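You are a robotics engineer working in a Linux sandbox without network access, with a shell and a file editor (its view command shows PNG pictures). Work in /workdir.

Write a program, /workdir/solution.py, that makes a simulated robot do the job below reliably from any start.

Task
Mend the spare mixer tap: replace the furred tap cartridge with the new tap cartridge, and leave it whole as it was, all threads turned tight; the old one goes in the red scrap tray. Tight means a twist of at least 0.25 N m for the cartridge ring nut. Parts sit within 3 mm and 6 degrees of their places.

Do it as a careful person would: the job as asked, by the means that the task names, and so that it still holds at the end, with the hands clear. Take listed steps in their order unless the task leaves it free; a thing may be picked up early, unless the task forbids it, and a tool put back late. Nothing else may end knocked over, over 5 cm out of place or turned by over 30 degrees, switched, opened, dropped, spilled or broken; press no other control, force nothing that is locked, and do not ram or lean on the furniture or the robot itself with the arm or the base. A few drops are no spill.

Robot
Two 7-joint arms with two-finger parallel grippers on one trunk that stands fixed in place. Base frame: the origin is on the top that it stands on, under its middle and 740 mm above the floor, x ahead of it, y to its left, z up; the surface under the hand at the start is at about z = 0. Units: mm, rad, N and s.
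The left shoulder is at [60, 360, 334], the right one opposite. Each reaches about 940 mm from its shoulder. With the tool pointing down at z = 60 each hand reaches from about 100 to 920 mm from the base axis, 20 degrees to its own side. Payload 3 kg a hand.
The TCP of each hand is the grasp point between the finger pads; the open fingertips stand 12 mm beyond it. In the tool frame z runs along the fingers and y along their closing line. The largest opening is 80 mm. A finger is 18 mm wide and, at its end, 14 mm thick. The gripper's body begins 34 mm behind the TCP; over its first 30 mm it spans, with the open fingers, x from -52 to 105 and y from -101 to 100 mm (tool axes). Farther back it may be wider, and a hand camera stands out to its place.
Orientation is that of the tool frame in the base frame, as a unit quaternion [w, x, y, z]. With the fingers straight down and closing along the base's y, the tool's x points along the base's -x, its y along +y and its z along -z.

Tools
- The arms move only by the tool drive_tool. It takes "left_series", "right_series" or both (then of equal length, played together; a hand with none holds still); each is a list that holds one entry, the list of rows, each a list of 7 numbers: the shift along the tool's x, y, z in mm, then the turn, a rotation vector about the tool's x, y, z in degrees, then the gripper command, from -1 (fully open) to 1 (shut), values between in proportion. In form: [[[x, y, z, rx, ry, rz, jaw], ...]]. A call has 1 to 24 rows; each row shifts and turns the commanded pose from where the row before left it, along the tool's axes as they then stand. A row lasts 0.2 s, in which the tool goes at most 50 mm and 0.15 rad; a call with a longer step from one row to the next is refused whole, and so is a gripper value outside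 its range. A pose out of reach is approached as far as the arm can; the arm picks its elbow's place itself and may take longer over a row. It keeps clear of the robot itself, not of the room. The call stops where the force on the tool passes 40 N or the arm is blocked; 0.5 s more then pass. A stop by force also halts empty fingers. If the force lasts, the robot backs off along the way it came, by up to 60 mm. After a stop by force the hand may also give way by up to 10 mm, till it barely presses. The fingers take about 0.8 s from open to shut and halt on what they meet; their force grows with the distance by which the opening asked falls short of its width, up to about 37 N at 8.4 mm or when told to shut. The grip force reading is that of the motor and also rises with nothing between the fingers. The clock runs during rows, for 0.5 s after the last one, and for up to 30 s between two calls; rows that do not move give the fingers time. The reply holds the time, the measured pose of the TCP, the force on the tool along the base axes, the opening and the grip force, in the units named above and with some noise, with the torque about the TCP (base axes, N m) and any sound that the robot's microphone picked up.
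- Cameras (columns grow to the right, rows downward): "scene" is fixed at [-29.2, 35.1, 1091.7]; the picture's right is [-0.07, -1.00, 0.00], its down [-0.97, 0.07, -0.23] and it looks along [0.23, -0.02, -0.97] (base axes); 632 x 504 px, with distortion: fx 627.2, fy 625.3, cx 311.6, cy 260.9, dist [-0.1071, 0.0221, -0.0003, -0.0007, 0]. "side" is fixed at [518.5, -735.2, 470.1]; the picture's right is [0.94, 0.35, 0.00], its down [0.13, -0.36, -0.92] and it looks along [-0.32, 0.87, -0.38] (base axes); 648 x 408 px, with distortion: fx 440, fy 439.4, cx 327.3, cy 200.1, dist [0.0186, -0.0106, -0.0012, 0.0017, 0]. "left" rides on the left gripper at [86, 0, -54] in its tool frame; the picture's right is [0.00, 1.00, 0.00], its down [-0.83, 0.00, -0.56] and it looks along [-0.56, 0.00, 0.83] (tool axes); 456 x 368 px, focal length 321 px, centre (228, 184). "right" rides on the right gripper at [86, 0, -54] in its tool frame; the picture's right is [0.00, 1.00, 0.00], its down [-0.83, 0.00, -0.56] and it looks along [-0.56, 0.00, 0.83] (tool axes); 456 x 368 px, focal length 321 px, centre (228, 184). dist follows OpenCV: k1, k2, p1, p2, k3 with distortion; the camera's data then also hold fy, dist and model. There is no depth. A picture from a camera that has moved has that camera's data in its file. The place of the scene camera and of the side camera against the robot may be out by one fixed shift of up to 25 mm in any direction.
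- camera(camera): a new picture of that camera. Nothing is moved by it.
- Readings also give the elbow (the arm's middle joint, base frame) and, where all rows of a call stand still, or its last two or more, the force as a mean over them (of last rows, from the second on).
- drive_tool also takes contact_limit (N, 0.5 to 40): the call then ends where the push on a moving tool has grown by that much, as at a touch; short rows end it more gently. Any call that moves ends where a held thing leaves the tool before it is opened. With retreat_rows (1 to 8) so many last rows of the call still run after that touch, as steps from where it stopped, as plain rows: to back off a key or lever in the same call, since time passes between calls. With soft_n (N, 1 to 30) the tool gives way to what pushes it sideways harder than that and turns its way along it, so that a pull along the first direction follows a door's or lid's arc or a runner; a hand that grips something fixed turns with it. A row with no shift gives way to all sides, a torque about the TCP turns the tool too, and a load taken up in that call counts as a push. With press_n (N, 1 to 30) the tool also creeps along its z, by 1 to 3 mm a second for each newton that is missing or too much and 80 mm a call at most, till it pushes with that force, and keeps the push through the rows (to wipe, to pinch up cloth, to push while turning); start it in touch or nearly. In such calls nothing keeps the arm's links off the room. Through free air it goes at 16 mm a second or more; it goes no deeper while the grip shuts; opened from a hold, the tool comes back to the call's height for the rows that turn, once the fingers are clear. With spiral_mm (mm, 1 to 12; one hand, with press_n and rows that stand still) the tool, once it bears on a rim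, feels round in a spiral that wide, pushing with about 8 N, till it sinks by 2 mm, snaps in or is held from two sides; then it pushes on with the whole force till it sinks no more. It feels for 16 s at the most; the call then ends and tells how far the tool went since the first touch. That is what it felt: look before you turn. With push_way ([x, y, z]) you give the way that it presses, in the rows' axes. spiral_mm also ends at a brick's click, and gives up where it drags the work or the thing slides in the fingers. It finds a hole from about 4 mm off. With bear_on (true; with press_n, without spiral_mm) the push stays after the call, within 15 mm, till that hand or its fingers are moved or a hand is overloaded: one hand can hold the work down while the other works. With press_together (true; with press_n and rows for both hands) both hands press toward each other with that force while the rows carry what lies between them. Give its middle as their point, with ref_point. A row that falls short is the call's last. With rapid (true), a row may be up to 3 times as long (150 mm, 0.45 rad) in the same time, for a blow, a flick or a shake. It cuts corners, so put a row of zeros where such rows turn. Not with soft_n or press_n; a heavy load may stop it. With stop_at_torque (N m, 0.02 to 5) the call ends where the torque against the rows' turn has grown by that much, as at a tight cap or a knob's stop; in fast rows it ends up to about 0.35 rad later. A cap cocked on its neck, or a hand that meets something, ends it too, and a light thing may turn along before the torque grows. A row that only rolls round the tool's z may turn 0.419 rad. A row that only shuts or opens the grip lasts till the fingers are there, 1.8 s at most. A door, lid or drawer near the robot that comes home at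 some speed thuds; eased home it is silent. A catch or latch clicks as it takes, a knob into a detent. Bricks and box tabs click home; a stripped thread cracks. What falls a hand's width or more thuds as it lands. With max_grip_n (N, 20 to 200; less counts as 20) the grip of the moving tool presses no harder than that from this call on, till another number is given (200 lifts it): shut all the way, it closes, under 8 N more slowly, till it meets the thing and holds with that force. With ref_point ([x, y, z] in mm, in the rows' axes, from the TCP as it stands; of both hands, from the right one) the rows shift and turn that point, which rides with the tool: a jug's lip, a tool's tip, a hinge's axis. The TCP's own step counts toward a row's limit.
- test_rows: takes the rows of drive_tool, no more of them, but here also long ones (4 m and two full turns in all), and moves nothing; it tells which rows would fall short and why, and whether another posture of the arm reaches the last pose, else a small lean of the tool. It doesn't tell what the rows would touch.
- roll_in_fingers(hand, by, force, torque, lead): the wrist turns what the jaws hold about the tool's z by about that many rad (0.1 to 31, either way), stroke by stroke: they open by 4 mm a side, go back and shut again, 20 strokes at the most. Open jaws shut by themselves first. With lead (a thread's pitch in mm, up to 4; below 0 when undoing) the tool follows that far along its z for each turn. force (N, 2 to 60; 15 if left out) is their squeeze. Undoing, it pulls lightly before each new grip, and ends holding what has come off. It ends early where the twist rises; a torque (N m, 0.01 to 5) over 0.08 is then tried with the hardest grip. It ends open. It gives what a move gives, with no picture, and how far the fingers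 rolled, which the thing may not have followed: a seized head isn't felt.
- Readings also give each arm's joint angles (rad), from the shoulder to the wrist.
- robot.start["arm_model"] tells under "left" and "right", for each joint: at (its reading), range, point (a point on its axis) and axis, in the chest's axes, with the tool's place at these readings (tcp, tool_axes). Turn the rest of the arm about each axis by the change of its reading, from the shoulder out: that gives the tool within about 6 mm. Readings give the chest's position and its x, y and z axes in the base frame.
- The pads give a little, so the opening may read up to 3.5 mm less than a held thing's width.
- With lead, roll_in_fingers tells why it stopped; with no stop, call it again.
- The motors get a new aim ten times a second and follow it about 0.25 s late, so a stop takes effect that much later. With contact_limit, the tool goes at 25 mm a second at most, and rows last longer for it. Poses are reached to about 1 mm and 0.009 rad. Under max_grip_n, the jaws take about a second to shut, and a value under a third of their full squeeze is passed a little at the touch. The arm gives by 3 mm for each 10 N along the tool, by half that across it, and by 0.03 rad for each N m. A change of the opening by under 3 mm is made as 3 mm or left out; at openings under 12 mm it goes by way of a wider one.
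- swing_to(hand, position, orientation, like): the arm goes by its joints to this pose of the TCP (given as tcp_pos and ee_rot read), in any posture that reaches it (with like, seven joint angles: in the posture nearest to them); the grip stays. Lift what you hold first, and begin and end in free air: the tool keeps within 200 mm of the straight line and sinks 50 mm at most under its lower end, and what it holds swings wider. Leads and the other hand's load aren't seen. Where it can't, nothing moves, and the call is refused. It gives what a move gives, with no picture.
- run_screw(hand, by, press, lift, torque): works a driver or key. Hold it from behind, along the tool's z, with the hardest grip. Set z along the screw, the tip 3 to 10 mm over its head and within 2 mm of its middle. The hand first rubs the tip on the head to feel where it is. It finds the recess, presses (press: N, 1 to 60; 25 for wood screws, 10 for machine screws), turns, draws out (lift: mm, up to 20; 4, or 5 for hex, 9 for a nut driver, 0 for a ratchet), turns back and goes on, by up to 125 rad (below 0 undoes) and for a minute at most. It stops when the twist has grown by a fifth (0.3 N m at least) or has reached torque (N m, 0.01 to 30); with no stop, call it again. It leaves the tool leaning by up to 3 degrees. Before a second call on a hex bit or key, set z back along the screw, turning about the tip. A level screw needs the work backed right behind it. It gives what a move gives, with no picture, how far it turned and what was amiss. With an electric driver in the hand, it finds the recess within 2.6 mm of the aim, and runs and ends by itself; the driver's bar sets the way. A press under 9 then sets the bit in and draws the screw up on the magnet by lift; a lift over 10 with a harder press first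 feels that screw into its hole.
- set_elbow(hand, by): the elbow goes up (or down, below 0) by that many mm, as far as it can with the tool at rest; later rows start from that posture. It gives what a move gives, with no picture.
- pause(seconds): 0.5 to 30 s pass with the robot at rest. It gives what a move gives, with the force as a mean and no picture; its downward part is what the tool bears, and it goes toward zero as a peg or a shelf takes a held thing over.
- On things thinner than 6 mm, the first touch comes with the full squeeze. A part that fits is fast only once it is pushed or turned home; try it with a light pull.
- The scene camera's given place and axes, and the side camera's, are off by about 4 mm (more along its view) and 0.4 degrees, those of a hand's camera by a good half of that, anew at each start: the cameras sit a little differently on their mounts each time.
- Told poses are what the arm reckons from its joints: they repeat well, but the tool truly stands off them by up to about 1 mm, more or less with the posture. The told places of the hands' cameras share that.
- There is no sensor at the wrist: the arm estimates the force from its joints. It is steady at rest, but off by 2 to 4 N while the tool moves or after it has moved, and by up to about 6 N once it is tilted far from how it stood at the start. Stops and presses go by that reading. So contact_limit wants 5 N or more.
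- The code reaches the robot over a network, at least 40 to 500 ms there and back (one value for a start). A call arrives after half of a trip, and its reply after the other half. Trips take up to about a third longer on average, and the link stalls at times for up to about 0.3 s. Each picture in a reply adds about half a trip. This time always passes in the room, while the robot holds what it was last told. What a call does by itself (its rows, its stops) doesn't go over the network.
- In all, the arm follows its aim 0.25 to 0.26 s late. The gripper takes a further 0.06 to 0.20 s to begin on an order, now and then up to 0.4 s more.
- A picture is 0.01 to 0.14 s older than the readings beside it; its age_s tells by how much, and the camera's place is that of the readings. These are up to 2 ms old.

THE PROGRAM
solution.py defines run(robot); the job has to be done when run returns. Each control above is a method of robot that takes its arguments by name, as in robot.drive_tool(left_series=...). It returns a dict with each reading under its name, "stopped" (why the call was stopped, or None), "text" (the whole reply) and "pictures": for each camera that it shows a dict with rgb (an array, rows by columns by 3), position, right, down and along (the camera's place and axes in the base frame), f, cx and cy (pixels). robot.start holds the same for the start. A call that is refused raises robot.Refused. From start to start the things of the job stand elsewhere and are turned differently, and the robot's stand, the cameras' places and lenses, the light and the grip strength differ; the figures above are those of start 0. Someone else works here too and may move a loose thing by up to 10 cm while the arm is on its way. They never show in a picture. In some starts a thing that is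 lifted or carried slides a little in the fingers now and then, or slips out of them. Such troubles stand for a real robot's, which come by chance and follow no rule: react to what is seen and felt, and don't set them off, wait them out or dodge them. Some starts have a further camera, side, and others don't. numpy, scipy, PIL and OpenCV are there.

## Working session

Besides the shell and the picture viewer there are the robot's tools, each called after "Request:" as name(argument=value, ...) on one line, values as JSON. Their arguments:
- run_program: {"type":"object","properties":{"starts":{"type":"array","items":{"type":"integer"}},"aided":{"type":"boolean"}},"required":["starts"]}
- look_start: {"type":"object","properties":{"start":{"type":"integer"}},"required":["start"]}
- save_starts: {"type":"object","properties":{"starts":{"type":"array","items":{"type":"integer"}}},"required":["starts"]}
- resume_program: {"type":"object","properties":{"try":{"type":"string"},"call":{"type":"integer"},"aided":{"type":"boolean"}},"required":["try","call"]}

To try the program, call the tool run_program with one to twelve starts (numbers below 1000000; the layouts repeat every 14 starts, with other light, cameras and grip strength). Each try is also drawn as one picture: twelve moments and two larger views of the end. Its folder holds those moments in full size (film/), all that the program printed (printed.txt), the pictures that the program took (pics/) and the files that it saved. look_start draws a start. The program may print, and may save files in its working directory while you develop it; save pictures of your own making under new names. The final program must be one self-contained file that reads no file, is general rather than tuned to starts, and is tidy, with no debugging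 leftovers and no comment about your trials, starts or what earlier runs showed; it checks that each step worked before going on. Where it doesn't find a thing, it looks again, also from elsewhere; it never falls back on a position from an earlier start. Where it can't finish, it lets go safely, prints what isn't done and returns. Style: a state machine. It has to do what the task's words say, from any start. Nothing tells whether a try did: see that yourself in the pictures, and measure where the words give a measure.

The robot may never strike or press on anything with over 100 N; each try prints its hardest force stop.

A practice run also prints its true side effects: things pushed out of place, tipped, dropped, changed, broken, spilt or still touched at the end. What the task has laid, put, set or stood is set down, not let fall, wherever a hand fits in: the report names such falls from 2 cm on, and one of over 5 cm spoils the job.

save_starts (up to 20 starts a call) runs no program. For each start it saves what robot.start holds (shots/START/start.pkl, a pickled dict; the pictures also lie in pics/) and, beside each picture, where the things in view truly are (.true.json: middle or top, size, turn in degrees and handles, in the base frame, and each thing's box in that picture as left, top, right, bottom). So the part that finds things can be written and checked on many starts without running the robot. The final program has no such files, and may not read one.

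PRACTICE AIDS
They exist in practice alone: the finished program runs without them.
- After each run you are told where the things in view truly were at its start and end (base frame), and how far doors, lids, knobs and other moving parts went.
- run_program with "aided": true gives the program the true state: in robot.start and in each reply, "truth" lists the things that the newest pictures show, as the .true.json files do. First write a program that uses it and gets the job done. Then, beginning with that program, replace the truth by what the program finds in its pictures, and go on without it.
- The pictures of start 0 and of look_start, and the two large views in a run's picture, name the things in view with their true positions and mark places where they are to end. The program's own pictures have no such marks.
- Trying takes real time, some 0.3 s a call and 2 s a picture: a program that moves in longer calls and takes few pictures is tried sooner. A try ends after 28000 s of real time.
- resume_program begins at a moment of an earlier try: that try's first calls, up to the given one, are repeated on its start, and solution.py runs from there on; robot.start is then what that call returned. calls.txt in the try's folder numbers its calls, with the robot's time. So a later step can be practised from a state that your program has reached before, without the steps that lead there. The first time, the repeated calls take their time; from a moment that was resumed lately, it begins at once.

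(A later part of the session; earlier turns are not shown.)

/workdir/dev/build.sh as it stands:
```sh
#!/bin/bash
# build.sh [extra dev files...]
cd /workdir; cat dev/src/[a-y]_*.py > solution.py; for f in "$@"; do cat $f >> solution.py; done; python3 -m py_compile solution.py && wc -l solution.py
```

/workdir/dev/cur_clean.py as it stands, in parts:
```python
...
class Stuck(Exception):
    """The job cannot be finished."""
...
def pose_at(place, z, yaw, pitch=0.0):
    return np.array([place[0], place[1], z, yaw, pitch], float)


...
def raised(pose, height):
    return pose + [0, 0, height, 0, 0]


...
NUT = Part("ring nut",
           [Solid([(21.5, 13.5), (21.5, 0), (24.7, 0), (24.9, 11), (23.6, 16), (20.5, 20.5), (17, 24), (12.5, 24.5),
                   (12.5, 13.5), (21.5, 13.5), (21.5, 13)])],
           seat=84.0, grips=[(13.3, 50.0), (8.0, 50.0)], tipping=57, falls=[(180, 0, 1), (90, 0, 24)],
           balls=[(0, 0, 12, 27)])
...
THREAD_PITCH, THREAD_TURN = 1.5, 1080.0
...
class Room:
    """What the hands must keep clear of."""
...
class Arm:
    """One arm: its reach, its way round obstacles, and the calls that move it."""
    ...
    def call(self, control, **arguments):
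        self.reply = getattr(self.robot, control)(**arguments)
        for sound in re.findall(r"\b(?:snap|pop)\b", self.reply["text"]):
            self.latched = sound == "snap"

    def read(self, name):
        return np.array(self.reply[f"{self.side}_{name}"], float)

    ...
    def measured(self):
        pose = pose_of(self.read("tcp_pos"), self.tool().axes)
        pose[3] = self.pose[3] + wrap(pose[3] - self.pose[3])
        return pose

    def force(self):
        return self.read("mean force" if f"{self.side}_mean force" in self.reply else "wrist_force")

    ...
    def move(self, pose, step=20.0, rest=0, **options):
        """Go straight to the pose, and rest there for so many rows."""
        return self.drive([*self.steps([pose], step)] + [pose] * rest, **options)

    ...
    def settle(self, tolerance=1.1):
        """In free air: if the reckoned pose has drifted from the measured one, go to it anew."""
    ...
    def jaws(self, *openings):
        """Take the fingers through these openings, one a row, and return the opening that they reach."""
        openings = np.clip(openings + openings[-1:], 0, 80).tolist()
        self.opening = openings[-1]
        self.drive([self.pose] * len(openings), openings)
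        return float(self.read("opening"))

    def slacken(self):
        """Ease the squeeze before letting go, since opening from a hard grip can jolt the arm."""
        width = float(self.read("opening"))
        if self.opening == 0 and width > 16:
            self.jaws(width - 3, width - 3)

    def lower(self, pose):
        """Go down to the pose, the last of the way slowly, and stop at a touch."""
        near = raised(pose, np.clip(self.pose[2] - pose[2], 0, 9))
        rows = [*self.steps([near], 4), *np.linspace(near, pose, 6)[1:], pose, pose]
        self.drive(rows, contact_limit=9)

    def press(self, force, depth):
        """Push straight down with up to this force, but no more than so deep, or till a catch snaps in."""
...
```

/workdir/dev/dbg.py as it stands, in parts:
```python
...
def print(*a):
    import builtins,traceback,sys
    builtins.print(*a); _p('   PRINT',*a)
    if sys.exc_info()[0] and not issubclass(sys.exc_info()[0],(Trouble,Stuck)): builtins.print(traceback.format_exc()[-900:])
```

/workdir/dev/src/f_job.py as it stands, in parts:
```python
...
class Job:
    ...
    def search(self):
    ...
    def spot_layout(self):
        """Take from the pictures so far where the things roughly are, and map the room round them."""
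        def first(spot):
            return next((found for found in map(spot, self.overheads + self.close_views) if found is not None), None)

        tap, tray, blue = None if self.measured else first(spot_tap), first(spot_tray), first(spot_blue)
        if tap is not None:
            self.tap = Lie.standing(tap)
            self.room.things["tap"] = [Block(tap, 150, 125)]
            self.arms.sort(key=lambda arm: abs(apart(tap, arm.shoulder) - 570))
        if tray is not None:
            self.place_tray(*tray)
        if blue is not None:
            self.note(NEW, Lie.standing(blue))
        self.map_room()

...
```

Request:
run_program(starts=[365,407,375,389])

```text
start 365: the program ran to its end; ended at 615 s after 407 calls; force stops 1, the hardest at 40 N; side effects: none; picture: runs/128_start365/film.png
truly, at the start (base frame, mm): new tap cartridge middle [250.0, 476.0, 34.0], turned -90.0 degrees; cartridge ring nut middle [354.0, 339.0, 96.0], turned 135.0 degrees; mixer lever middle [377.0, 363.0, 129.0], turned 135.0 degrees; scrap dish top [162.0, 190.0, 4.0], turned 37.0 degrees; leaflet middle [380.0, 26.0, 133.0], turned -134.0 degrees
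truly, at the end (base frame, mm): new tap cartridge middle [354.0, 340.0, 95.0], turned -126.0 degrees; cartridge ring nut middle [354.0, 339.0, 96.0], turned -111.0 degrees; mixer lever middle [378.0, 363.0, 129.0], turned 135.0 degrees; furred tap cartridge middle [165.0, 194.0, 38.0], turned -176.0 degrees; scrap dish top [162.0, 190.0, 4.0], turned 37.0 degrees; third socket switch middle [356.0, -434.0, 287.0], turned to -7.0 degrees (shut -7.0, open 7.0); fourth socket switch middle [335.0, -455.0, 287.0], turned to 7.0 degrees (shut -7.0, open 7.0); leaflet middle [383.0, 21.0, 133.0], turned -133.0 degrees
truly, parts that move: third socket switch turns from -7 (shut) to 7 (open) degrees: -7 at the start, -7 to -7 on the way, -7 at the end; fourth socket switch turns from -7 (shut) to 7 (open) degrees: 7 at the start, 7 to 7 on the way, 7 at the end
The tap has its new cartridge, and the old one is in the scrap tray.

start 407: the program ran to its end; ended at 71 s after 22 calls; force stops 0; side effects: none; picture: runs/128_start407/film.png
truly, at the start (base frame, mm): new tap cartridge middle [250.0, 476.0, 34.0], turned -90.0 degrees; cartridge ring nut middle [354.0, 339.0, 96.0], turned 135.0 degrees; mixer lever middle [377.0, 363.0, 129.0], turned 135.0 degrees; scrap dish top [162.0, 190.0, 4.0], turned 37.0 degrees; leaflet middle [380.0, 26.0, 133.0], turned -134.0 degrees
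truly, at the end (base frame, mm): new tap cartridge middle [250.0, 476.0, 34.0], turned -90.0 degrees; cartridge ring nut middle [354.0, 339.0, 96.0], turned 135.0 degrees; mixer lever middle [377.0, 363.0, 129.0], turned 135.0 degrees; scrap dish top [162.0, 190.0, 4.0], turned 37.0 degrees; third socket switch middle [356.0, -434.0, 287.0], turned to -7.0 degrees (shut -7.0, open 7.0); fourth socket switch middle [335.0, -455.0, 287.0], turned to 7.0 degrees (shut -7.0, open 7.0); leaflet middle [380.0, 26.0, 133.0], turned -134.0 degrees
truly, parts that move: third socket switch turns from -7 (shut) to 7 (open) degrees: -7 at the start, -7 to -7 on the way, -7 at the end; fourth socket switch turns from -7 (shut) to 7 (open) degrees: 7 at the start, 7 to 7 on the way, 7 at the end
Giving up: the tap cannot be made out from close by.
Not done: the old cartridge is not in the tray; the new cartridge is not fitted; the ring nut is not fitted; the lever is not fitted

start 375: the program ran to its end; ended at 277 s after 170 calls; force stops 0; side effects: none; picture: runs/128_start375/film.png
truly, at the start (base frame, mm): new tap cartridge middle [280.0, 215.0, 34.0], turned -126.0 degrees; cartridge ring nut middle [354.0, 339.0, 96.0], turned 135.0 degrees; mixer lever middle [377.0, 363.0, 129.0], turned 135.0 degrees; scrap dish top [158.0, 157.0, 4.0], turned -112.0 degrees; leaflet middle [417.0, 32.0, 133.0], turned -151.0 degrees; hobby tool box lid middle [901.0, 287.0, 167.0], turned to -0.0 degrees (shut 0.0, open 105.0)
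truly, at the end (base frame, mm): new tap cartridge middle [280.0, 215.0, 34.0], turned -126.0 degrees; cartridge ring nut middle [354.0, 339.0, 101.0], turned -106.0 degrees; mixer lever middle [196.0, 363.0, 16.0], turned -162.0 degrees; furred tap cartridge middle [353.0, 339.0, 95.0], turned 135.0 degrees; scrap dish top [158.0, 157.0, 4.0], turned -112.0 degrees; leaflet middle [417.0, 32.0, 133.0], turned -151.0 degrees; third socket switch middle [356.0, -434.0, 287.0], turned to -7.0 degrees (shut -7.0, open 7.0); fourth socket switch middle [335.0, -455.0, 287.0], turned to 7.0 degrees (shut -7.0, open 7.0)
truly, parts that move: hobby tool box lid turns from 0 (shut) to 105 (open) degrees: -0 at the start, -0 to -0 on the way, -0 at the end; third socket switch turns from -7 (shut) to 7 (open) degrees: -7 at the start, -7 to -7 on the way, -7 at the end; fourth socket switch turns from -7 (shut) to 7 (open) degrees: 7 at the start, 7 to 7 on the way, 7 at the end
Looking for the lever.
Giving up: there is no room for the ring nut.
Not done: the old cartridge is not in the tray; the new cartridge is not fitted; the ring nut is not fitted; the lever is not fitted

start 389: the program ran to its end; ended at 596 s after 387 calls; force stops 0; side effects: none; picture: runs/128_start389/film.png
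truly, at the start (base frame, mm): new tap cartridge middle [280.0, 215.0, 34.0], turned -126.0 degrees; cartridge ring nut middle [354.0, 339.0, 96.0], turned 135.0 degrees; mixer lever middle [377.0, 363.0, 129.0], turned 135.0 degrees; scrap dish top [158.0, 157.0, 4.0], turned -112.0 degrees; leaflet middle [417.0, 32.0, 133.0], turned -151.0 degrees
truly, at the end (base frame, mm): cartridge ring nut middle [354.0, 339.0, 96.0], turned -102.0 degrees; mixer lever middle [377.0, 364.0, 129.0], turned 136.0 degrees; furred tap cartridge middle [163.0, 161.0, 38.0], turned -146.0 degrees; scrap dish top [158.0, 157.0, 4.0], turned -112.0 degrees; third socket switch middle [356.0, -434.0, 287.0], turned to -7.0 degrees (shut -7.0, open 7.0); leaflet middle [417.0, 32.0, 133.0], turned -151.0 degrees; fourth socket switch middle [335.0, -455.0, 287.0], turned to 7.0 degrees (shut -7.0, open 7.0)
truly, parts that move: third socket switch turns from -7 (shut) to 7 (open) degrees: -7 at the start, -7 to -7 on the way, -7 at the end; fourth socket switch turns from -7 (shut) to 7 (open) degrees: 7 at the start, 7 to 7 on the way, 7 at the end
Looking for the lever.
Looking for the lever.
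The tap has its new cartridge, and the old one is in the scrap tray.
```

```bash
cd /workdir; sed -i 's/abs(apart(tap, arm.shoulder) - 570))/abs(apart(tap, arm.shoulder) - 500))/' dev/src/f_job.py
cat > dev/exp_jolt.py <<'E'
def run(robot):
    arm=Arm(robot,'left',Room()); arm.opening=75.0
    np.set_printoptions(precision=2,suppress=True,linewidth=200)
    yaw=arm.pose[3]; axis=np.array([353.3,339.6]); z=arm.pose[2]
    print('start',arm.pose,arm.read('joint angles'))
    rng=np.random.default_rng(1)
    def q(): return arm.read('joint angles')
    def guard(name,f,*a,**k):
        try: return f(*a,**k)
        except Trouble as t:
            print(' ',name,str(t)[25:110],q(),arm.measured())
    for droop in DROOPS:
        top=[]; n=0
        guard('goto',arm.move,pose_at(axis,z,yaw),step=4,rest=1)
        arm.call('set_elbow',hand='left',by=60.0)
        if droop: arm.call('set_elbow',hand='left',by=-float(droop))
        arm.settle()
        print('droop',droop,q(),arm.read('elbow'),arm.measured())
        for i in range(CYCLES):
            for a,b in ((0,-110),(-110,0)):
                off=rng.normal(0,0.5,2)
                za,zb=z+a*THREAD_PITCH/360,z+b*THREAD_PITCH/360
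                guard('place',arm.move,pose_at(axis+off,za,yaw+a)); 
                guard('close',arm.jaws,NUT.width+3,NUT.width-3,0,0)
                pose=pose_at(axis+off,zb-1.5*(b<a),yaw+b)
                guard('stroke',arm.drive,[*np.linspace(arm.pose,pose,11)[1:],pose])
                top.append(q()[3])
                guard('open',arm.jaws,NUT.width+16)
                arm.settle()
            if i%10==0: print('  ',i,q(),arm.read('elbow'),np.array(top[-2:]))
        print('droop',droop,'q4 max',max(top),[l for l in arm.reply['text'].split('\n') if 'stops so far' in l])
DROOPS=(0,30); CYCLES=40
E
dev/build.sh dev/exp_jolt.py
```

```text
2063 solution.py
```

Request:
resume_program(try="124_start365", call=301)

```text
start 365: the program ran to its end; ended at 1725 s after 812 calls; force stops 0; side effects: none; picture: runs/129_start365/film.png
truly, at the start (base frame, mm): new tap cartridge middle [250.0, 476.0, 34.0], turned -90.0 degrees; cartridge ring nut middle [354.0, 339.0, 96.0], turned 135.0 degrees; mixer lever middle [377.0, 363.0, 129.0], turned 135.0 degrees; scrap dish top [162.0, 190.0, 4.0], turned 37.0 degrees; leaflet middle [380.0, 26.0, 133.0], turned -134.0 degrees
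truly, at the end (base frame, mm): new tap cartridge middle [354.0, 339.0, 95.0], turned -126.0 degrees; cartridge ring nut middle [354.0, 339.0, 100.0], turned 13.0 degrees; mixer lever middle [593.0, 386.0, 16.0], turned 110.0 degrees; furred tap cartridge middle [167.0, 206.0, 38.0], turned 54.0 degrees; scrap dish top [162.0, 190.0, 4.0], turned 37.0 degrees; red scrap tray middle [162.0, 190.0, 13.0], turned 37.0 degrees; leaflet middle [380.0, 26.0, 133.0], turned -134.0 degrees; third socket switch middle [356.0, -434.0, 287.0], turned to -7.0 degrees (shut -7.0, open 7.0); fourth socket switch middle [335.0, -455.0, 287.0], turned to 7.0 degrees (shut -7.0, open 7.0)
truly, parts that move: third socket switch turns from -7 (shut) to 7 (open) degrees: -7 at the start, -7 to -7 on the way, -7 at the end; fourth socket switch turns from -7 (shut) to 7 (open) degrees: 7 at the start, 7 to 7 on the way, 7 at the end; hobby tool box lid turns from 0 (shut) to 105 (open) degrees: -0 at the start, -0 to -0 on the way, -0 at the end
start [353.5  339.4  100.3    1.26  -0.35] [-0.84 -0.27  1.15  3.    0.78  0.36 -0.43]
droop 0 [-0.67 -0.22  0.94  3.02  0.64  0.3  -0.34] [ 84.9 293.8 653. ] [353.2  339.5  100.2    0.92   0.23]
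   0 [-0.86 -0.29  1.19  3.    0.82  0.36 -0.45] [ 79.2 265.  646. ] [3.03 3.  ]
   10 [-0.87 -0.29  1.19  3.    0.82  0.37 -0.46] [ 80.  264.8 646.2] [3.03 3.  ]
   20 [-0.89 -0.3   1.23  3.    0.85  0.37 -0.47] [ 78.2 259.  643.9] [3.03 3.  ]
   30 [-0.88 -0.3   1.22  3.    0.85  0.38 -0.48] [ 77.1 259.1 644.1] [3.03 2.99]
droop 0 q4 max 3.037 []
droop 30 [-1.03 -0.45  1.42  2.96  1.09  0.51 -0.64] [ 65.1 210.1 624. ] [353.9  339.2  100.     1.26  -0.12]
   0 [-1.03 -0.46  1.42  2.96  1.09  0.52 -0.64] [ 64.2 207.9 623.1] [3.01 2.96]
   10 [-0.94 -0.34  1.29  2.98  0.93  0.41 -0.52] [ 74.7 246.  640. ] [3.02 2.98]
   20 [-0.89 -0.3   1.23  2.99  0.87  0.38 -0.49] [ 77.1 257.  643.9] [3.03 2.99]
   30 [-0.93 -0.33  1.28  2.99  0.91  0.4  -0.52] [ 76.1 250.  641. ] [3.02 2.99]
droop 30 q4 max 3.035 []
```

```bash
cd /workdir; dev/build.sh; diff <(cat dev/src_v108/[a-y]_*.py) solution.py; ls runs | tail -5; grep -n "MOUNT\|TIGHTEN\|PARK\|RESCUE\|SEARCH\|stopped\|PRINT" runs/128_start365/dbg.txt | cut -c1-190
```

```text
2031 solution.py
1314,1316c1314,1318
<         poses, costs = self.free_spots()
<         pose = arm.reach(raised(poses, CARRY_HEIGHT), costs, 0, onward=-CARRY_HEIGHT - 4)
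<         if pose is None:
---
>         for pitch in (self.hold.best_pitch()[0], arm.pose[4]):      # stood up, or else the way it is held
>             poses, costs = self.free_spots(pitch)
>             if arm.reach(raised(poses, CARRY_HEIGHT), costs, 0, onward=-CARRY_HEIGHT - 4) is not None:
>                 break
>         else:
1841,1845c1843,1845
<     def free_spots(self):
<         """Poses that set the held part down as upright as can be, on free table where it can be taken again."""
<         arm, part = self.arm, self.part
<         pitch, _ = self.hold.best_pitch()
<         fall = self.hold.fall(pitch)
---
>     def free_spots(self, pitch):
>         """Poses at this pitch that set the held part down on free table, so that it can well be taken again."""
>         arm, part, fall = self.arm, self.part, self.hold.fall(pitch)
1853a1854,1855
>         lie = self.hold.lie.out_of(Lie.of_tool(self.hold.pose_for((0, 0), 0, 0, pitch)))
>         righting = self.grasps(part, lie) if part is NEW and lie.tilt > 60 else None
1855,1856c1857,1859
<             turn = LEVER_TURNS[self.lever_costs.argmin()]
<             again[..., 3] += self.hold.lie.out_of(Lie.of_tool(pose_at((0, 0), 0, 0, pitch))).heading + turn
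---
>             again[..., 3] += lie.heading + LEVER_TURNS[self.lever_costs.argmin()]
>         elif righting:
>             again[..., 2:] = righting[0][righting[2].argmin(), 2:] + np.outer(yaws, (0, 1, 0))
1860c1863
<         regrasp = regrasp if part is LEVER else regrasp.min(axis=1, keepdims=True)
---
>         regrasp = regrasp if part is LEVER or righting else regrasp.min(axis=1, keepdims=True)
128_start365
128_start375
128_start389
128_start407
129_start365
48:64 t92 PARK lever right
129:142 t221 PARK ring nut right
154:  167 drive r t231 [259.4 277.9  13.2] 60.3 -0.0 F[-0.1 -5.  10.9] Mz-0.09 o49.2 g29 q3 -0.1 stopped in row 15 (right hand): the force on the tool passed ['stops so far: 1, the hardest a
208:211 t288 MOUNT new cartridge right
209:211 t288 PARK new cartridge right
236:233 t323 MOUNT new cartridge right
276:267 t368 MOUNT ring nut right
285:  276 drive r t380 [353.6 339.3 101.6] 107.4 0.2 F[1.5 1.6 1. ] Mz0.06 o49.2 g29 q3 -0.1 stopped in row 17 (right hand): the force on the tool change ['stops so far: 1, the hardest at 40
294:282 t387 TIGHTEN ring nut right
406:384 t586 MOUNT lever right
433:   PRINT The tap has its new cartridge, and the old one is in the scrap tray.
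```

```bash
cd /workdir; ls runs/108_start365/pics | grep png | tr '\n' ' '; for r in 058_start109 061_start123 062_start123 063_start123 064_start123 067_start109 083_start309 094_start319 096_start109 055_start81 051_start58 049_start58; do echo "== $r"; grep -i "force" runs/$r/printed.txt | cut -c1-260 | head -5; [ -f runs/$r/dbg.txt ] && grep -B4 -A1 "passed its limit\|stops so far" runs/$r/dbg.txt | cut -c1-200 | head -9; done
```

```text
000_left.png 000_right.png 000_scene.png 000_side.png 008_scene.png 010_left.png 013_left.png 014_scene.png 018_left.png 024_left.png 028_left.png 033_left.png 036_left.png 040_left.png 041_scene.png 059_left.png 066_left.png 073_left.png 081_left.png 163_left.png 171_left.png 178_left.png 183_left.png 188_left.png 195_left.png 198_left.png 204_left.png 211_left.png 214_left.png 219_left.png 223_left.png 230_left.png 234_left.png 237_left.png 241_left.png 254_left.png 258_left.png 262_left.png 279_left.png 283_left.png 289_left.png 291_left.png 296_left.png 301_left.png 307_left.png 312_left.png 314_left.png 319_left.png 324_left.png 338_left.png 345_left.png 347_left.png 352_left.png 358_left.png 363_left.png 365_left.png 370_left.png 378_left.png 388_left.png 487_left.png 492_left.png 494_left.png 499_left.png 504_left.png 515_left.png 520_scene.png == 058_start109
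unscrew: the left arm was stopped: stopped in row 3 (left hand): the force on the tool passed its limit at 43 N (the readings are from after the stop); the commanded pose is now the measured one
unscrew: the left arm was stopped: stopped in row 3 (left hand): the force on the tool passed its limit at 46 N (the readings are from after the stop); the commanded pose is now the measured one
tighten: the left arm was stopped: stopped in row 1 (left hand): the force on the tool passed its limit at 67 N (the readings are from after the stop); the commanded pose is now the measured one
  110 drive l t184 [352.1 338.3  99.6] -109.1 0.1 F[-0.1  0.4  1. ] Mz0.15 o66.1 g0 q3 0.8  
  111 drive l t185 [351.7 338.7 101.1] -108.6 0.0 F[0.4 1.1 0.2] Mz0.19 o66.1 g0 q3 0.8  
  112 drive l t188 [353.3 338.  101.1] -108.6 -0.0 F[ 3.9  0.4 -0.4] Mz0.22 o49.2 g40 q3 0.8  
  113 drive l t191 [354.9 340.4 101.6] 11.4 0.3 F[8.9 7.8 1.8] Mz-0.14 o49.4 g42 q3 1.2  
  114 drive l t192 [354.3 340.  101.5] 11.3 0.5 F[  8.    8.3 -14. ] Mz-0.19 o49.2 g41 q3 1.2 stopped in row 3 (left hand): the force on the tool passed i ['stops so far: 1, the hardest at 43 N']
   PRINT unscrew: the left arm was stopped: stopped in row 3 (left hand): the force on the tool passed its limit at 43 N (the readings are from after the stop); the commanded pose is now the measured 
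114 t192 RECOVER ring nut left
  115 drive l t193 [354.3 340.  101.5] 11.2 0.5 F[ 0.2  2.1 -0.8] Mz-0.04 o49.4 g42 q3 1.2  ['stops so far: 1, the hardest at 43 N']
  116 drive l t196 [354.2 340.  101.6] 11.2 0.3 F[ 1.3  1.2 -0.8] Mz0.04 o65.4 g0 q3 1.2  ['stops so far: 1, the hardest at 43 N']
== 061_start123
tighten: the left arm was stopped: stopped in row 1 (left hand): the force on the tool passed its limit at 50 N (the readings are from after the stop); the commanded pose is now the measured one
== 062_start123
open 427.4 [353.1, 339.8, 97.6] F [0.6, -1.0, -1.1] [-3.17, -0.43, 0.71] M [0.15, -0.07, 0.08] o 53.3 g 0.1 [-0.496, -0.173, 0.709, 3.033, 0.461, 0.267, -2.145] stopped in row 1 (left hand): the force on the tool passed its limit at 50 N (the readings are from
== 063_start123
[66, 66] 430.3 [353.0, 339.8, 97.7] F [0.2, 0.1, -0.7] [-3.42, -0.32, 1.2] M [0.04, -0.05, 0.07] o 54.2 g 0.0 [-0.494, -0.173, 0.707, 3.033, 0.464, 0.267, -2.147] stopped in row 1 (left hand): the force on the tool passed its limit at 50 N (th
== 064_start123
[43, 46, 49, 52, 55, 66, 66] 428.0 [352.9, 340.1, 97.3] F [-0.6, 0.3, -0.6] [-2.54, -0.4, 0.27] M [-0.01, -0.19, 0.15] o 55.2 g 0.1 [-0.499, -0.171, 0.71, 3.033, 0.456, 0.267, -2.142] stopped in row 5 (left hand): the force on the tool passed its limit at 46 N
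== 067_start109
[66, 66] 646.9 [353.3, 341.5, 97.8] F [-0.2, 1.3, -2.0] [-3.67, 2.04, 3.18] M [0.0, -0.09, -0.16] o 53.0 g 0.0 [1.031, -0.283, -1.229, 2.995, -0.852, 0.358, -1.279] stopped in row 1 (left hand): the force on the tool passed its limit at 60 N (th
== 083_start309
survey: the right arm was stopped: stopped in row 8 (right hand): the force on the tool passed its limit at 42 N (the readings are from after the stop); the commanded pose is now the measured one
== 094_start319
200 g43 [ 3.551e+02  3.387e+02  9.770e+01 -6.720e+01 -3.000e-01] o 67.1 q [ 0.76  3.03 -1.4 ] 1.117 2 force on the tool passed its limit at 61 N
200 g43 [ 3.548e+02  3.396e+02  9.840e+01 -6.400e+01 -1.000e-01] o 53.3 q [ 0.86  3.03 -1.4 ] 0.0 1 force on the tool passed its limit at 62 N
32 g25 [355.3 339.9  97.7 -63.6  -0. ] o 71.6 q [ 0.75  3.03 -1.34] 0.0 1 force on the tool passed its limit at 58 N
200 g43 [353.7 339.3  97.2 -69.2   0. ] o 62.5 q [ 0.7   3.04 -1.43] 0.017 2 force on the tool passed its limit at 50 N
32 g25 [ 3.538e+02  3.388e+02  9.730e+01 -7.410e+01 -1.000e-01] o 62.7 q [ 0.74  3.03 -1.52] 0.0 1 force on the tool passed its limit at 54 N
== 096_start109
    roll [ 3.542e+02  3.391e+02  9.790e+01  1.790e+01 -3.000e-01] o 73.9 q [-0.946  3.016  0.775] elbow 653.0 0.733 2 force on the tool passed its limit at 40 N
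== 055_start81
tighten: the left arm was stopped: stopped in row 1 (left hand): the force on the tool passed its limit at 40 N (the readings are from after the stop); the commanded pose is now the measured one
    234 see_held  [-0.6  0.4 13.5] up -0.1 share 0.08
  235 drive l t339 [353.  338.7 147.5] 10.9 -0.0 F[-0.  -1.1  0.3] Mz0.22 o48.8 g38 q3 0.6  
  236 drive l t340 [353.3 339.5 147.2] 10.9 -0.0 F[-0.3 -1.   1. ] Mz0.19 o48.8 g38 q3 0.6  
  237 drive l t341 [354.5 339.1 148. ] 10.9 -0.4 F[-0.3 -0.1 -0.3] Mz0.11 o48.8 g38 q3 0.6  
  238 drive l t344 [353.7 339.6 101.8] 10.9 -0.3 F[ 1.7  2.7 -8.4] Mz0.02 o48.8 g38 q3 0.7 stopped in row 17 (left hand): the force on the tool passed  ['stops so far: 1, the hardest at 44 N']
  239 drive l t346 [353.7 339.6 101.8] 10.9 -0.4 F[-5.5  0.5 14. ] Mz-0.02 o48.8 g37 q3 0.7  ['stops so far: 1, the hardest at 44 N']
  240 drive l t347 [353.7 339.6 101.8] 10.9 -0.4 F[-0.5  0.3  1.7] Mz0.0 o48.8 g38 q3 0.7  ['stops so far: 1, the hardest at 44 N']
  241 drive l t349 [353.5 339.5 101.1] 10.9 -0.3 F[ 0.1  0.1 -0.3] Mz0.03 o74.8 g0 q3 0.7  ['stops so far: 1, the hardest at 44 N']
  242 drive l t350 [353.5 339.4 136.4] 10.9 -0.2 F[-1.  -0.3 -1. ] Mz-0.1 o74.8 g0 q3 0.6  ['stops so far: 1, the hardest at 44 N']
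== 051_start58
Giving up: the right arm has met something: stopped (right hand): the force on the tool passed its limit at 40 N (the readings are from after the stop); the commanded pose is now the measured one.
    546 roll True  
  547 drive r t1001 [209.8 289.8  97.5] 147.7 0.3 F[ 0.6  0.6 -0.2] Mz-0.12 o79.7 g0 q3 1.0  
  548 drive r t1002 [209.7 289.7 132.3] 147.7 0.3 F[1.7 0.8 0.3] Mz-0.11 o79.7 g0 q3 1.1  
  549 drive r t1004 [209.6 289.9 162.2] 147.7 0.4 F[ 0.4  0.3 -1.5] Mz-0.11 o79.7 g0 q3 1.1  
  550 swing r t1006 [194.2 277.9 119.9] 149.5 -3.4 F[ 2.7 -0.1  0.1] Mz-0.13 o79.7 g0 q3 0.9 stopped (right hand): the force on the tool passed its limit ['stops so far: 1, the hardest at 40 N']
   PRINT Giving up: the right arm has met something: stopped (right hand): the force on the tool passed its limit at 40 N (the readings are from after the stop); the commanded pose is now the measured
550 t1006 GIVE_UP ring nut right
   PRINT Not done: the ring nut is not fitted; the lever is not fitted
  551 set_e r t1007 [194.1 277.7 120.1] 149.5 -3.4 F[2.  0.2 0.7] Mz-0.1 o79.8 g1 q3 0.4  ['right hand out of reach, approached as far as the arm can: row 1', 'stops so far: 1, the hardest at 40 N']
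== 049_start58
park: the right arm was stopped: stopped in row 2 (right hand): the force on the tool passed its limit at 40 N (the readings are from after the stop); the commanded pose is now the measured one
  172 drive r t300 [188.3  49.6  52.4] 60.3 -0.4 F[1.5 0.5 0.7] Mz-0.09 o49.0 g31 q3 0.0  
  173 pic right ['set_down', 'park'] new ta [336, 303, 34] -82 0 | cartri [189, 50, 51] 94 0 | mixer  [289, 155, 16] 126 0
    173 see_held  [-0.2 -0.8 14.8] up -0.3 share 0.07
  174 drive r t304 [188.2  48.8  12.9] 60.3 -0.5 F[ 0.4 -0.2  1.8] Mz-0.02 o49.0 g31 q3 0.0  
  175 drive r t305 [188.1  48.8  12.5] 60.3 -0.4 F[ 0.2 -0.7  3.7] Mz-0.15 o57.8 g0 q3 0.0 stopped in row 2 (right hand): the force on the tool passed  ['stops so far: 1, the hardest at 40 N']
   PRINT park: the right arm was stopped: stopped in row 2 (right hand): the force on the tool passed its limit at 40 N (the readings are from after the stop); the commanded pose is now the measured o
175 t305 RECOVER ring nut right
  176 drive r t307 [188.1  48.5  12.5] 60.3 -0.5 F[ 0.7 -0.1 -0.6] Mz-0.17 o74.9 g0 q3 0.0  ['stops so far: 1, the hardest at 40 N']
  177 drive r t308 [188.1  48.5  12.5] 60.3 -0.5 F[ 0.8 -0.1 -0.6] Mz-0.18 o79.9 g0 q3 0.0  ['stops so far: 1, the hardest at 40 N']
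```

```bash
cd /workdir; cat > dev/exp_nut2.py <<'E'
def run(robot):
    arm=Arm(robot,'left',Room()); arm.opening=75.0
    np.set_printoptions(precision=1,suppress=True,linewidth=200)
    top=arm.pose[3]; axis=np.array([353.5,339.5]); rng=np.random.default_rng(2)
    z=NUT.seat+NUT.grip+THREAD_PITCH*THREAD_TURN/360
    def grip(yaw):
        arm.move(pose_at(axis,arm.pose[2],yaw)); arm.move(pose_at(axis,z,yaw),step=8,rest=2,contact_limit=12); arm.settle(0.8)
        arm.grip=arm.jaws(NUT.width+6,NUT.width+3,NUT.width,NUT.width-3,0,0)
    def off():
        yaw=arm.pose[3]
        for turn in (12,25,40,55):
            arm.move(pose_at(arm.pose,z,yaw+turn),rest=1)
            z0=arm.measured()[2]; arm.move(raised(arm.pose,4.5),rest=3)
            if arm.measured()[2]>z0+3 and arm.force()[2]>-5: return turn
        raise Stuck('not off')
    grip(top-50); hard=0
    for i in range(CYCLES):
        try:
            t=off()
            arm.move(pose_at(axis,125,arm.pose[3]),step=6)
            d=rng.normal(0,0.9,2); yaw=top-rng.uniform(15,100); pitch=rng.normal(0,0.8)
            arm.move(pose_at(axis+d,125,yaw,pitch),rest=1); arm.settle(0.5)
            arm.lower(pose_at(axis+d,z-1,yaw,pitch))
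            s=arm.reply['stopped'] or ''; m=re.search(r'limit at (\d+)',s); r=re.search(r'row (\d+)',s)
            line=f"{i} off{t} d{d} p{pitch:.1f} {arm.measured()} F{arm.force()} q4 {arm.read('joint angles')[3]} row {r and r[1]} {'SPIKE '+m[1] if m else ''}"
            open('nut.txt','a').write(line+'\n')
            if m: print(line)
            if arm.measured()[2]<z+3:
                arm.press(7,5)
                if i%3==2:
                    arm.slacken(); arm.jaws(NUT.width+20); arm.pose=arm.measured(); grip(top-rng.uniform(15,100))
        except Trouble as t: print(i,'TROUBLE',str(t)[:130],arm.measured())
    print([l for l in arm.reply['text'].split('\n') if 'stops so far' in l])
CYCLES=90
E
dev/build.sh dev/exp_nut2.py
```

```text
2065 solution.py
```

Request:
resume_program(try="124_start365", call=282)

```text
start 365: the program crashed; ended at 517 s after 79 calls; force stops 1, the hardest at 172 N; side effects: mixer nut is still touched; picture: runs/130_start365/film.png
truly, at the start (base frame, mm): new tap cartridge middle [250.0, 476.0, 34.0], turned -90.0 degrees; cartridge ring nut middle [354.0, 339.0, 96.0], turned 135.0 degrees; mixer lever middle [377.0, 363.0, 129.0], turned 135.0 degrees; scrap dish top [162.0, 190.0, 4.0], turned 37.0 degrees; leaflet middle [380.0, 26.0, 133.0], turned -134.0 degrees
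truly, at the end (base frame, mm): new tap cartridge middle [354.0, 340.0, 95.0], turned -125.0 degrees; cartridge ring nut middle [355.0, 340.0, 106.0], turned -100.0 degrees; mixer lever middle [593.0, 386.0, 16.0], turned 110.0 degrees; furred tap cartridge middle [167.0, 206.0, 38.0], turned 54.0 degrees; scrap dish top [162.0, 190.0, 4.0], turned 37.0 degrees; red scrap tray middle [162.0, 190.0, 13.0], turned 37.0 degrees; leaflet middle [380.0, 26.0, 133.0], turned -134.0 degrees; third socket switch middle [356.0, -434.0, 287.0], turned to -7.0 degrees (shut -7.0, open 7.0); fourth socket switch middle [335.0, -455.0, 287.0], turned to 7.0 degrees (shut -7.0, open 7.0)
truly, parts that move: third socket switch turns from -7 (shut) to 7 (open) degrees: -7 at the start, -7 to -7 on the way, -7 at the end; fourth socket switch turns from -7 (shut) to 7 (open) degrees: 7 at the start, 7 to 7 on the way, 7 at the end; hobby tool box lid turns from 0 (shut) to 105 (open) degrees: -0 at the start, -0 to -0 on the way, -0 at the end
2 off12 d[ 0.3 -0.5] p-0.2 [353.7 338.3 101.9 -62.   -0.3] F[ 4.2  2.  -7.4] q4 3.028 row 10 SPIKE 172
Traceback (most recent call last):
  File "solution.py", line 2050, in run
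    t=off()
  File "solution.py", line 2046, in off
    raise Stuck('not off')
<run_path>.Stuck: not off
```

```bash
cd /workdir; dev/build.sh; d=$(ls -d runs/130_*); cat $d/nut.txt
```

```text
2031 solution.py
0 off12 d[ 0.2 -0.5] p-2.0 [353.4 338.2 101.6 -83.5  -2.4] F[-1.5  1.9  1.1] q4 3.035 row 10 
1 off12 d[1.6 1. ] p0.6 [354.6 339.1 102.1 -29.8   0.5] F[-1.7 -2.5 -3.1] q4 3.019 row 9 
2 off12 d[ 0.3 -0.5] p-0.2 [353.7 338.3 101.9 -62.   -0.3] F[ 4.2  2.  -7.4] q4 3.028 row 10 SPIKE 172
3 off12 d[-0.7  0.4] p0.4 [353.2 340.  102.5 -67.8   0.3] F[ 0.2  0.2 -0.2] q4 3.03 row 10 
4 off12 d[-0.5  0.1] p0.7 [353.2 339.8 102.6 -30.3   0.4] F[-1.7  1.1 -0.4] q4 3.025 row 10 
5 off12 d[0.2 0.3] p-0.8 [353.4 339.5 102.8 -80.2  -0.8] F[-0.5 -1.1  1.8] q4 3.033 row 9 
6 off12 d[ 1.9 -1.5] p-1.2 [354.2 337.9 109.6 -23.   -1.1] F[-0.8  2.   1. ] q4 3.0 row 7 
```

```bash
cd /workdir; grep -n "THREAD_\|^NUT\|^NEW\|^OLD\|^LEVER\|STEM_TOP\|MOUTH" dev/src/c_parts.py | cut -c1-200; cat > dev/exp_nut2.py <<'E'
def run(robot):
    arm=Arm(robot,SIDE,Room()); arm.opening=75.0
    np.set_printoptions(precision=1,suppress=True,linewidth=200)
    top=arm.pose[3]; axis=np.array(AXIS); rng=np.random.default_rng(3)
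    z=NUT.seat+NUT.grip+THREAD_PITCH*THREAD_TURN/360
    def grip(yaw):
        arm.move(pose_at(axis,z,yaw),step=8,rest=1); arm.settle(0.8)
        arm.grip=arm.jaws(NUT.width+6,NUT.width+3,NUT.width,NUT.width-3,0,0)
    def loose():
        z0=arm.measured()[2]; arm.move(raised(arm.pose,4.5),rest=3)
        return arm.measured()[2]>z0+3 and arm.force()[2]>-5
    def off():
        yaw=arm.pose[3]
        for turn in (0,12,25,40,55):
            if turn: arm.move(pose_at(arm.pose,z,yaw+turn),rest=1)
            if loose(): return turn
        raise Stuck('not off')
    def stops(): return [l for l in arm.reply['text'].split('\n') if 'stops so far' in l]
    grip(top-50); on=True
    for mode in MODES:
      for i in range(CYCLES):
        try:
            t=off() if on else -1
            arm.move(pose_at(axis,118,arm.pose[3]),step=6)
            d=np.clip(rng.normal(0,0.7,2),-1.2,1.2); yaw=top-rng.uniform(25,100); pitch=rng.normal(0,0.8)
            arm.move(pose_at(axis+d,118,yaw,pitch),rest=1); arm.settle(0.5)
            arm.lower(pose_at(axis+d,z+mode,yaw,pitch))
            s=arm.reply['stopped'] or ''; m=re.search(r'limit at (\d+)',s); r=re.search(r'row (\d+)',s)
            line=f"{mode} {i} off{t} d{d} p{pitch:.1f} {arm.measured()} F{arm.force()} q4 {arm.read('joint angles')[3]} row {r and r[1]} {'SPIKE '+m[1] if m else ''}"
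            open('nut.txt','a').write(line+'\n')
            if m: print(line)
            on=arm.measured()[2]<z+5.5
            if on:
                if mode<0: arm.press(7,5)
                if mode>0 or i%3==2:
                    arm.slacken(); arm.jaws(NUT.width+3,NUT.width+9,NUT.width+20); arm.pose=arm.measured(); grip(top-rng.uniform(25,100))
        except Trouble as t: print(mode,i,'TROUBLE',str(t)[:130],arm.measured())
        except Stuck as t: print(mode,i,t); return
      print(mode,stops())
CYCLES=50; MODES=(2.5,-1); SIDE='left'; AXIS=(353.5,339.5)
E
dev/build.sh dev/exp_nut2.py
```

```text
243:LEVER = Part("lever",
250:NUT = Part("ring nut",
255:OLD = Part("old cartridge", [Solid([(0, 0), (16.5, 0), (17.4, 1.1)] + CARTRIDGE)],
258:NEW = Part("new cartridge", [Solid([(0, 0), (16.5, 0), (17.3, 1.1), (17.3, 8.7), (17.4, 8.7)] + CARTRIDGE)],
260:MOUTH, STEM_TOP = 95.0, 129.0
261:THREAD_PITCH, THREAD_TURN = 1.5, 1080.0
2071 solution.py
```

Request:
resume_program(try="124_start365", call=282)

```text
start 365: the program ran to its end; ended at 1768 s after 933 calls; force stops 7, the hardest at 156 N; side effects: mixer nut is still touched; picture: runs/131_start365/film.png
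truly, at the start (base frame, mm): new tap cartridge middle [250.0, 476.0, 34.0], turned -90.0 degrees; cartridge ring nut middle [354.0, 339.0, 96.0], turned 135.0 degrees; mixer lever middle [377.0, 363.0, 129.0], turned 135.0 degrees; scrap dish top [162.0, 190.0, 4.0], turned 37.0 degrees; leaflet middle [380.0, 26.0, 133.0], turned -134.0 degrees
truly, at the end (base frame, mm): new tap cartridge middle [354.0, 339.0, 95.0], turned -119.0 degrees; cartridge ring nut middle [354.0, 339.0, 101.0], turned 59.0 degrees; mixer lever middle [593.0, 386.0, 16.0], turned 110.0 degrees; furred tap cartridge middle [167.0, 206.0, 38.0], turned 54.0 degrees; scrap dish top [162.0, 190.0, 4.0], turned 37.0 degrees; red scrap tray middle [162.0, 190.0, 13.0], turned 37.0 degrees; leaflet middle [380.0, 26.0, 133.0], turned -134.0 degrees
2.5 []
-1 17 off0 d[-0.9 -1.1] p-0.9 [353.2 339.4 101.7 -72.8  -0.8] F[ 6.   7.  -2.6] q4 3.032 row 10 SPIKE 125
-1 19 off12 d[-0.4  0.5] p-0.5 [353.5 339.3 101.7 -46.2  -0.5] F[ 1.   1.3 -0.5] q4 3.025 row 9 SPIKE 156
-1 22 off0 d[-0.8  0.1] p0.1 [353.3 339.4 101.7 -61.5   0.1] F[ 0.4  1.2 -3.9] q4 3.026 row 9 SPIKE 112
-1 25 off0 d[ 0.5 -0.3] p0.1 [353.4 339.1 101.6 -92.3   0.3] F[-8.9  2.2  5.8] q4 3.03 row 10 SPIKE 44
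-1 42 off0 d[-0.7 -0.9] p-0.9 [353.2 339.3 101.6 -91.9  -1.1] F[ 2.3  2.2 -3.6] q4 3.032 row 9 SPIKE 70
-1 46 TROUBLE the left arm was stopped: stopped in row 4 (left hand): the force on the tool passed its limit at 74 N (the readings are from afte [353.7 338.4 101.8 -61.9   0.7]
-1 48 off0 d[ 0.9 -0. ] p0.7 [353.4 339.6 101.5 -43.5   0.8] F[-0.7  1.3  1.7] q4 3.028 row 9 SPIKE 47
-1 ['stops so far: 7, the hardest at 156 N']
```

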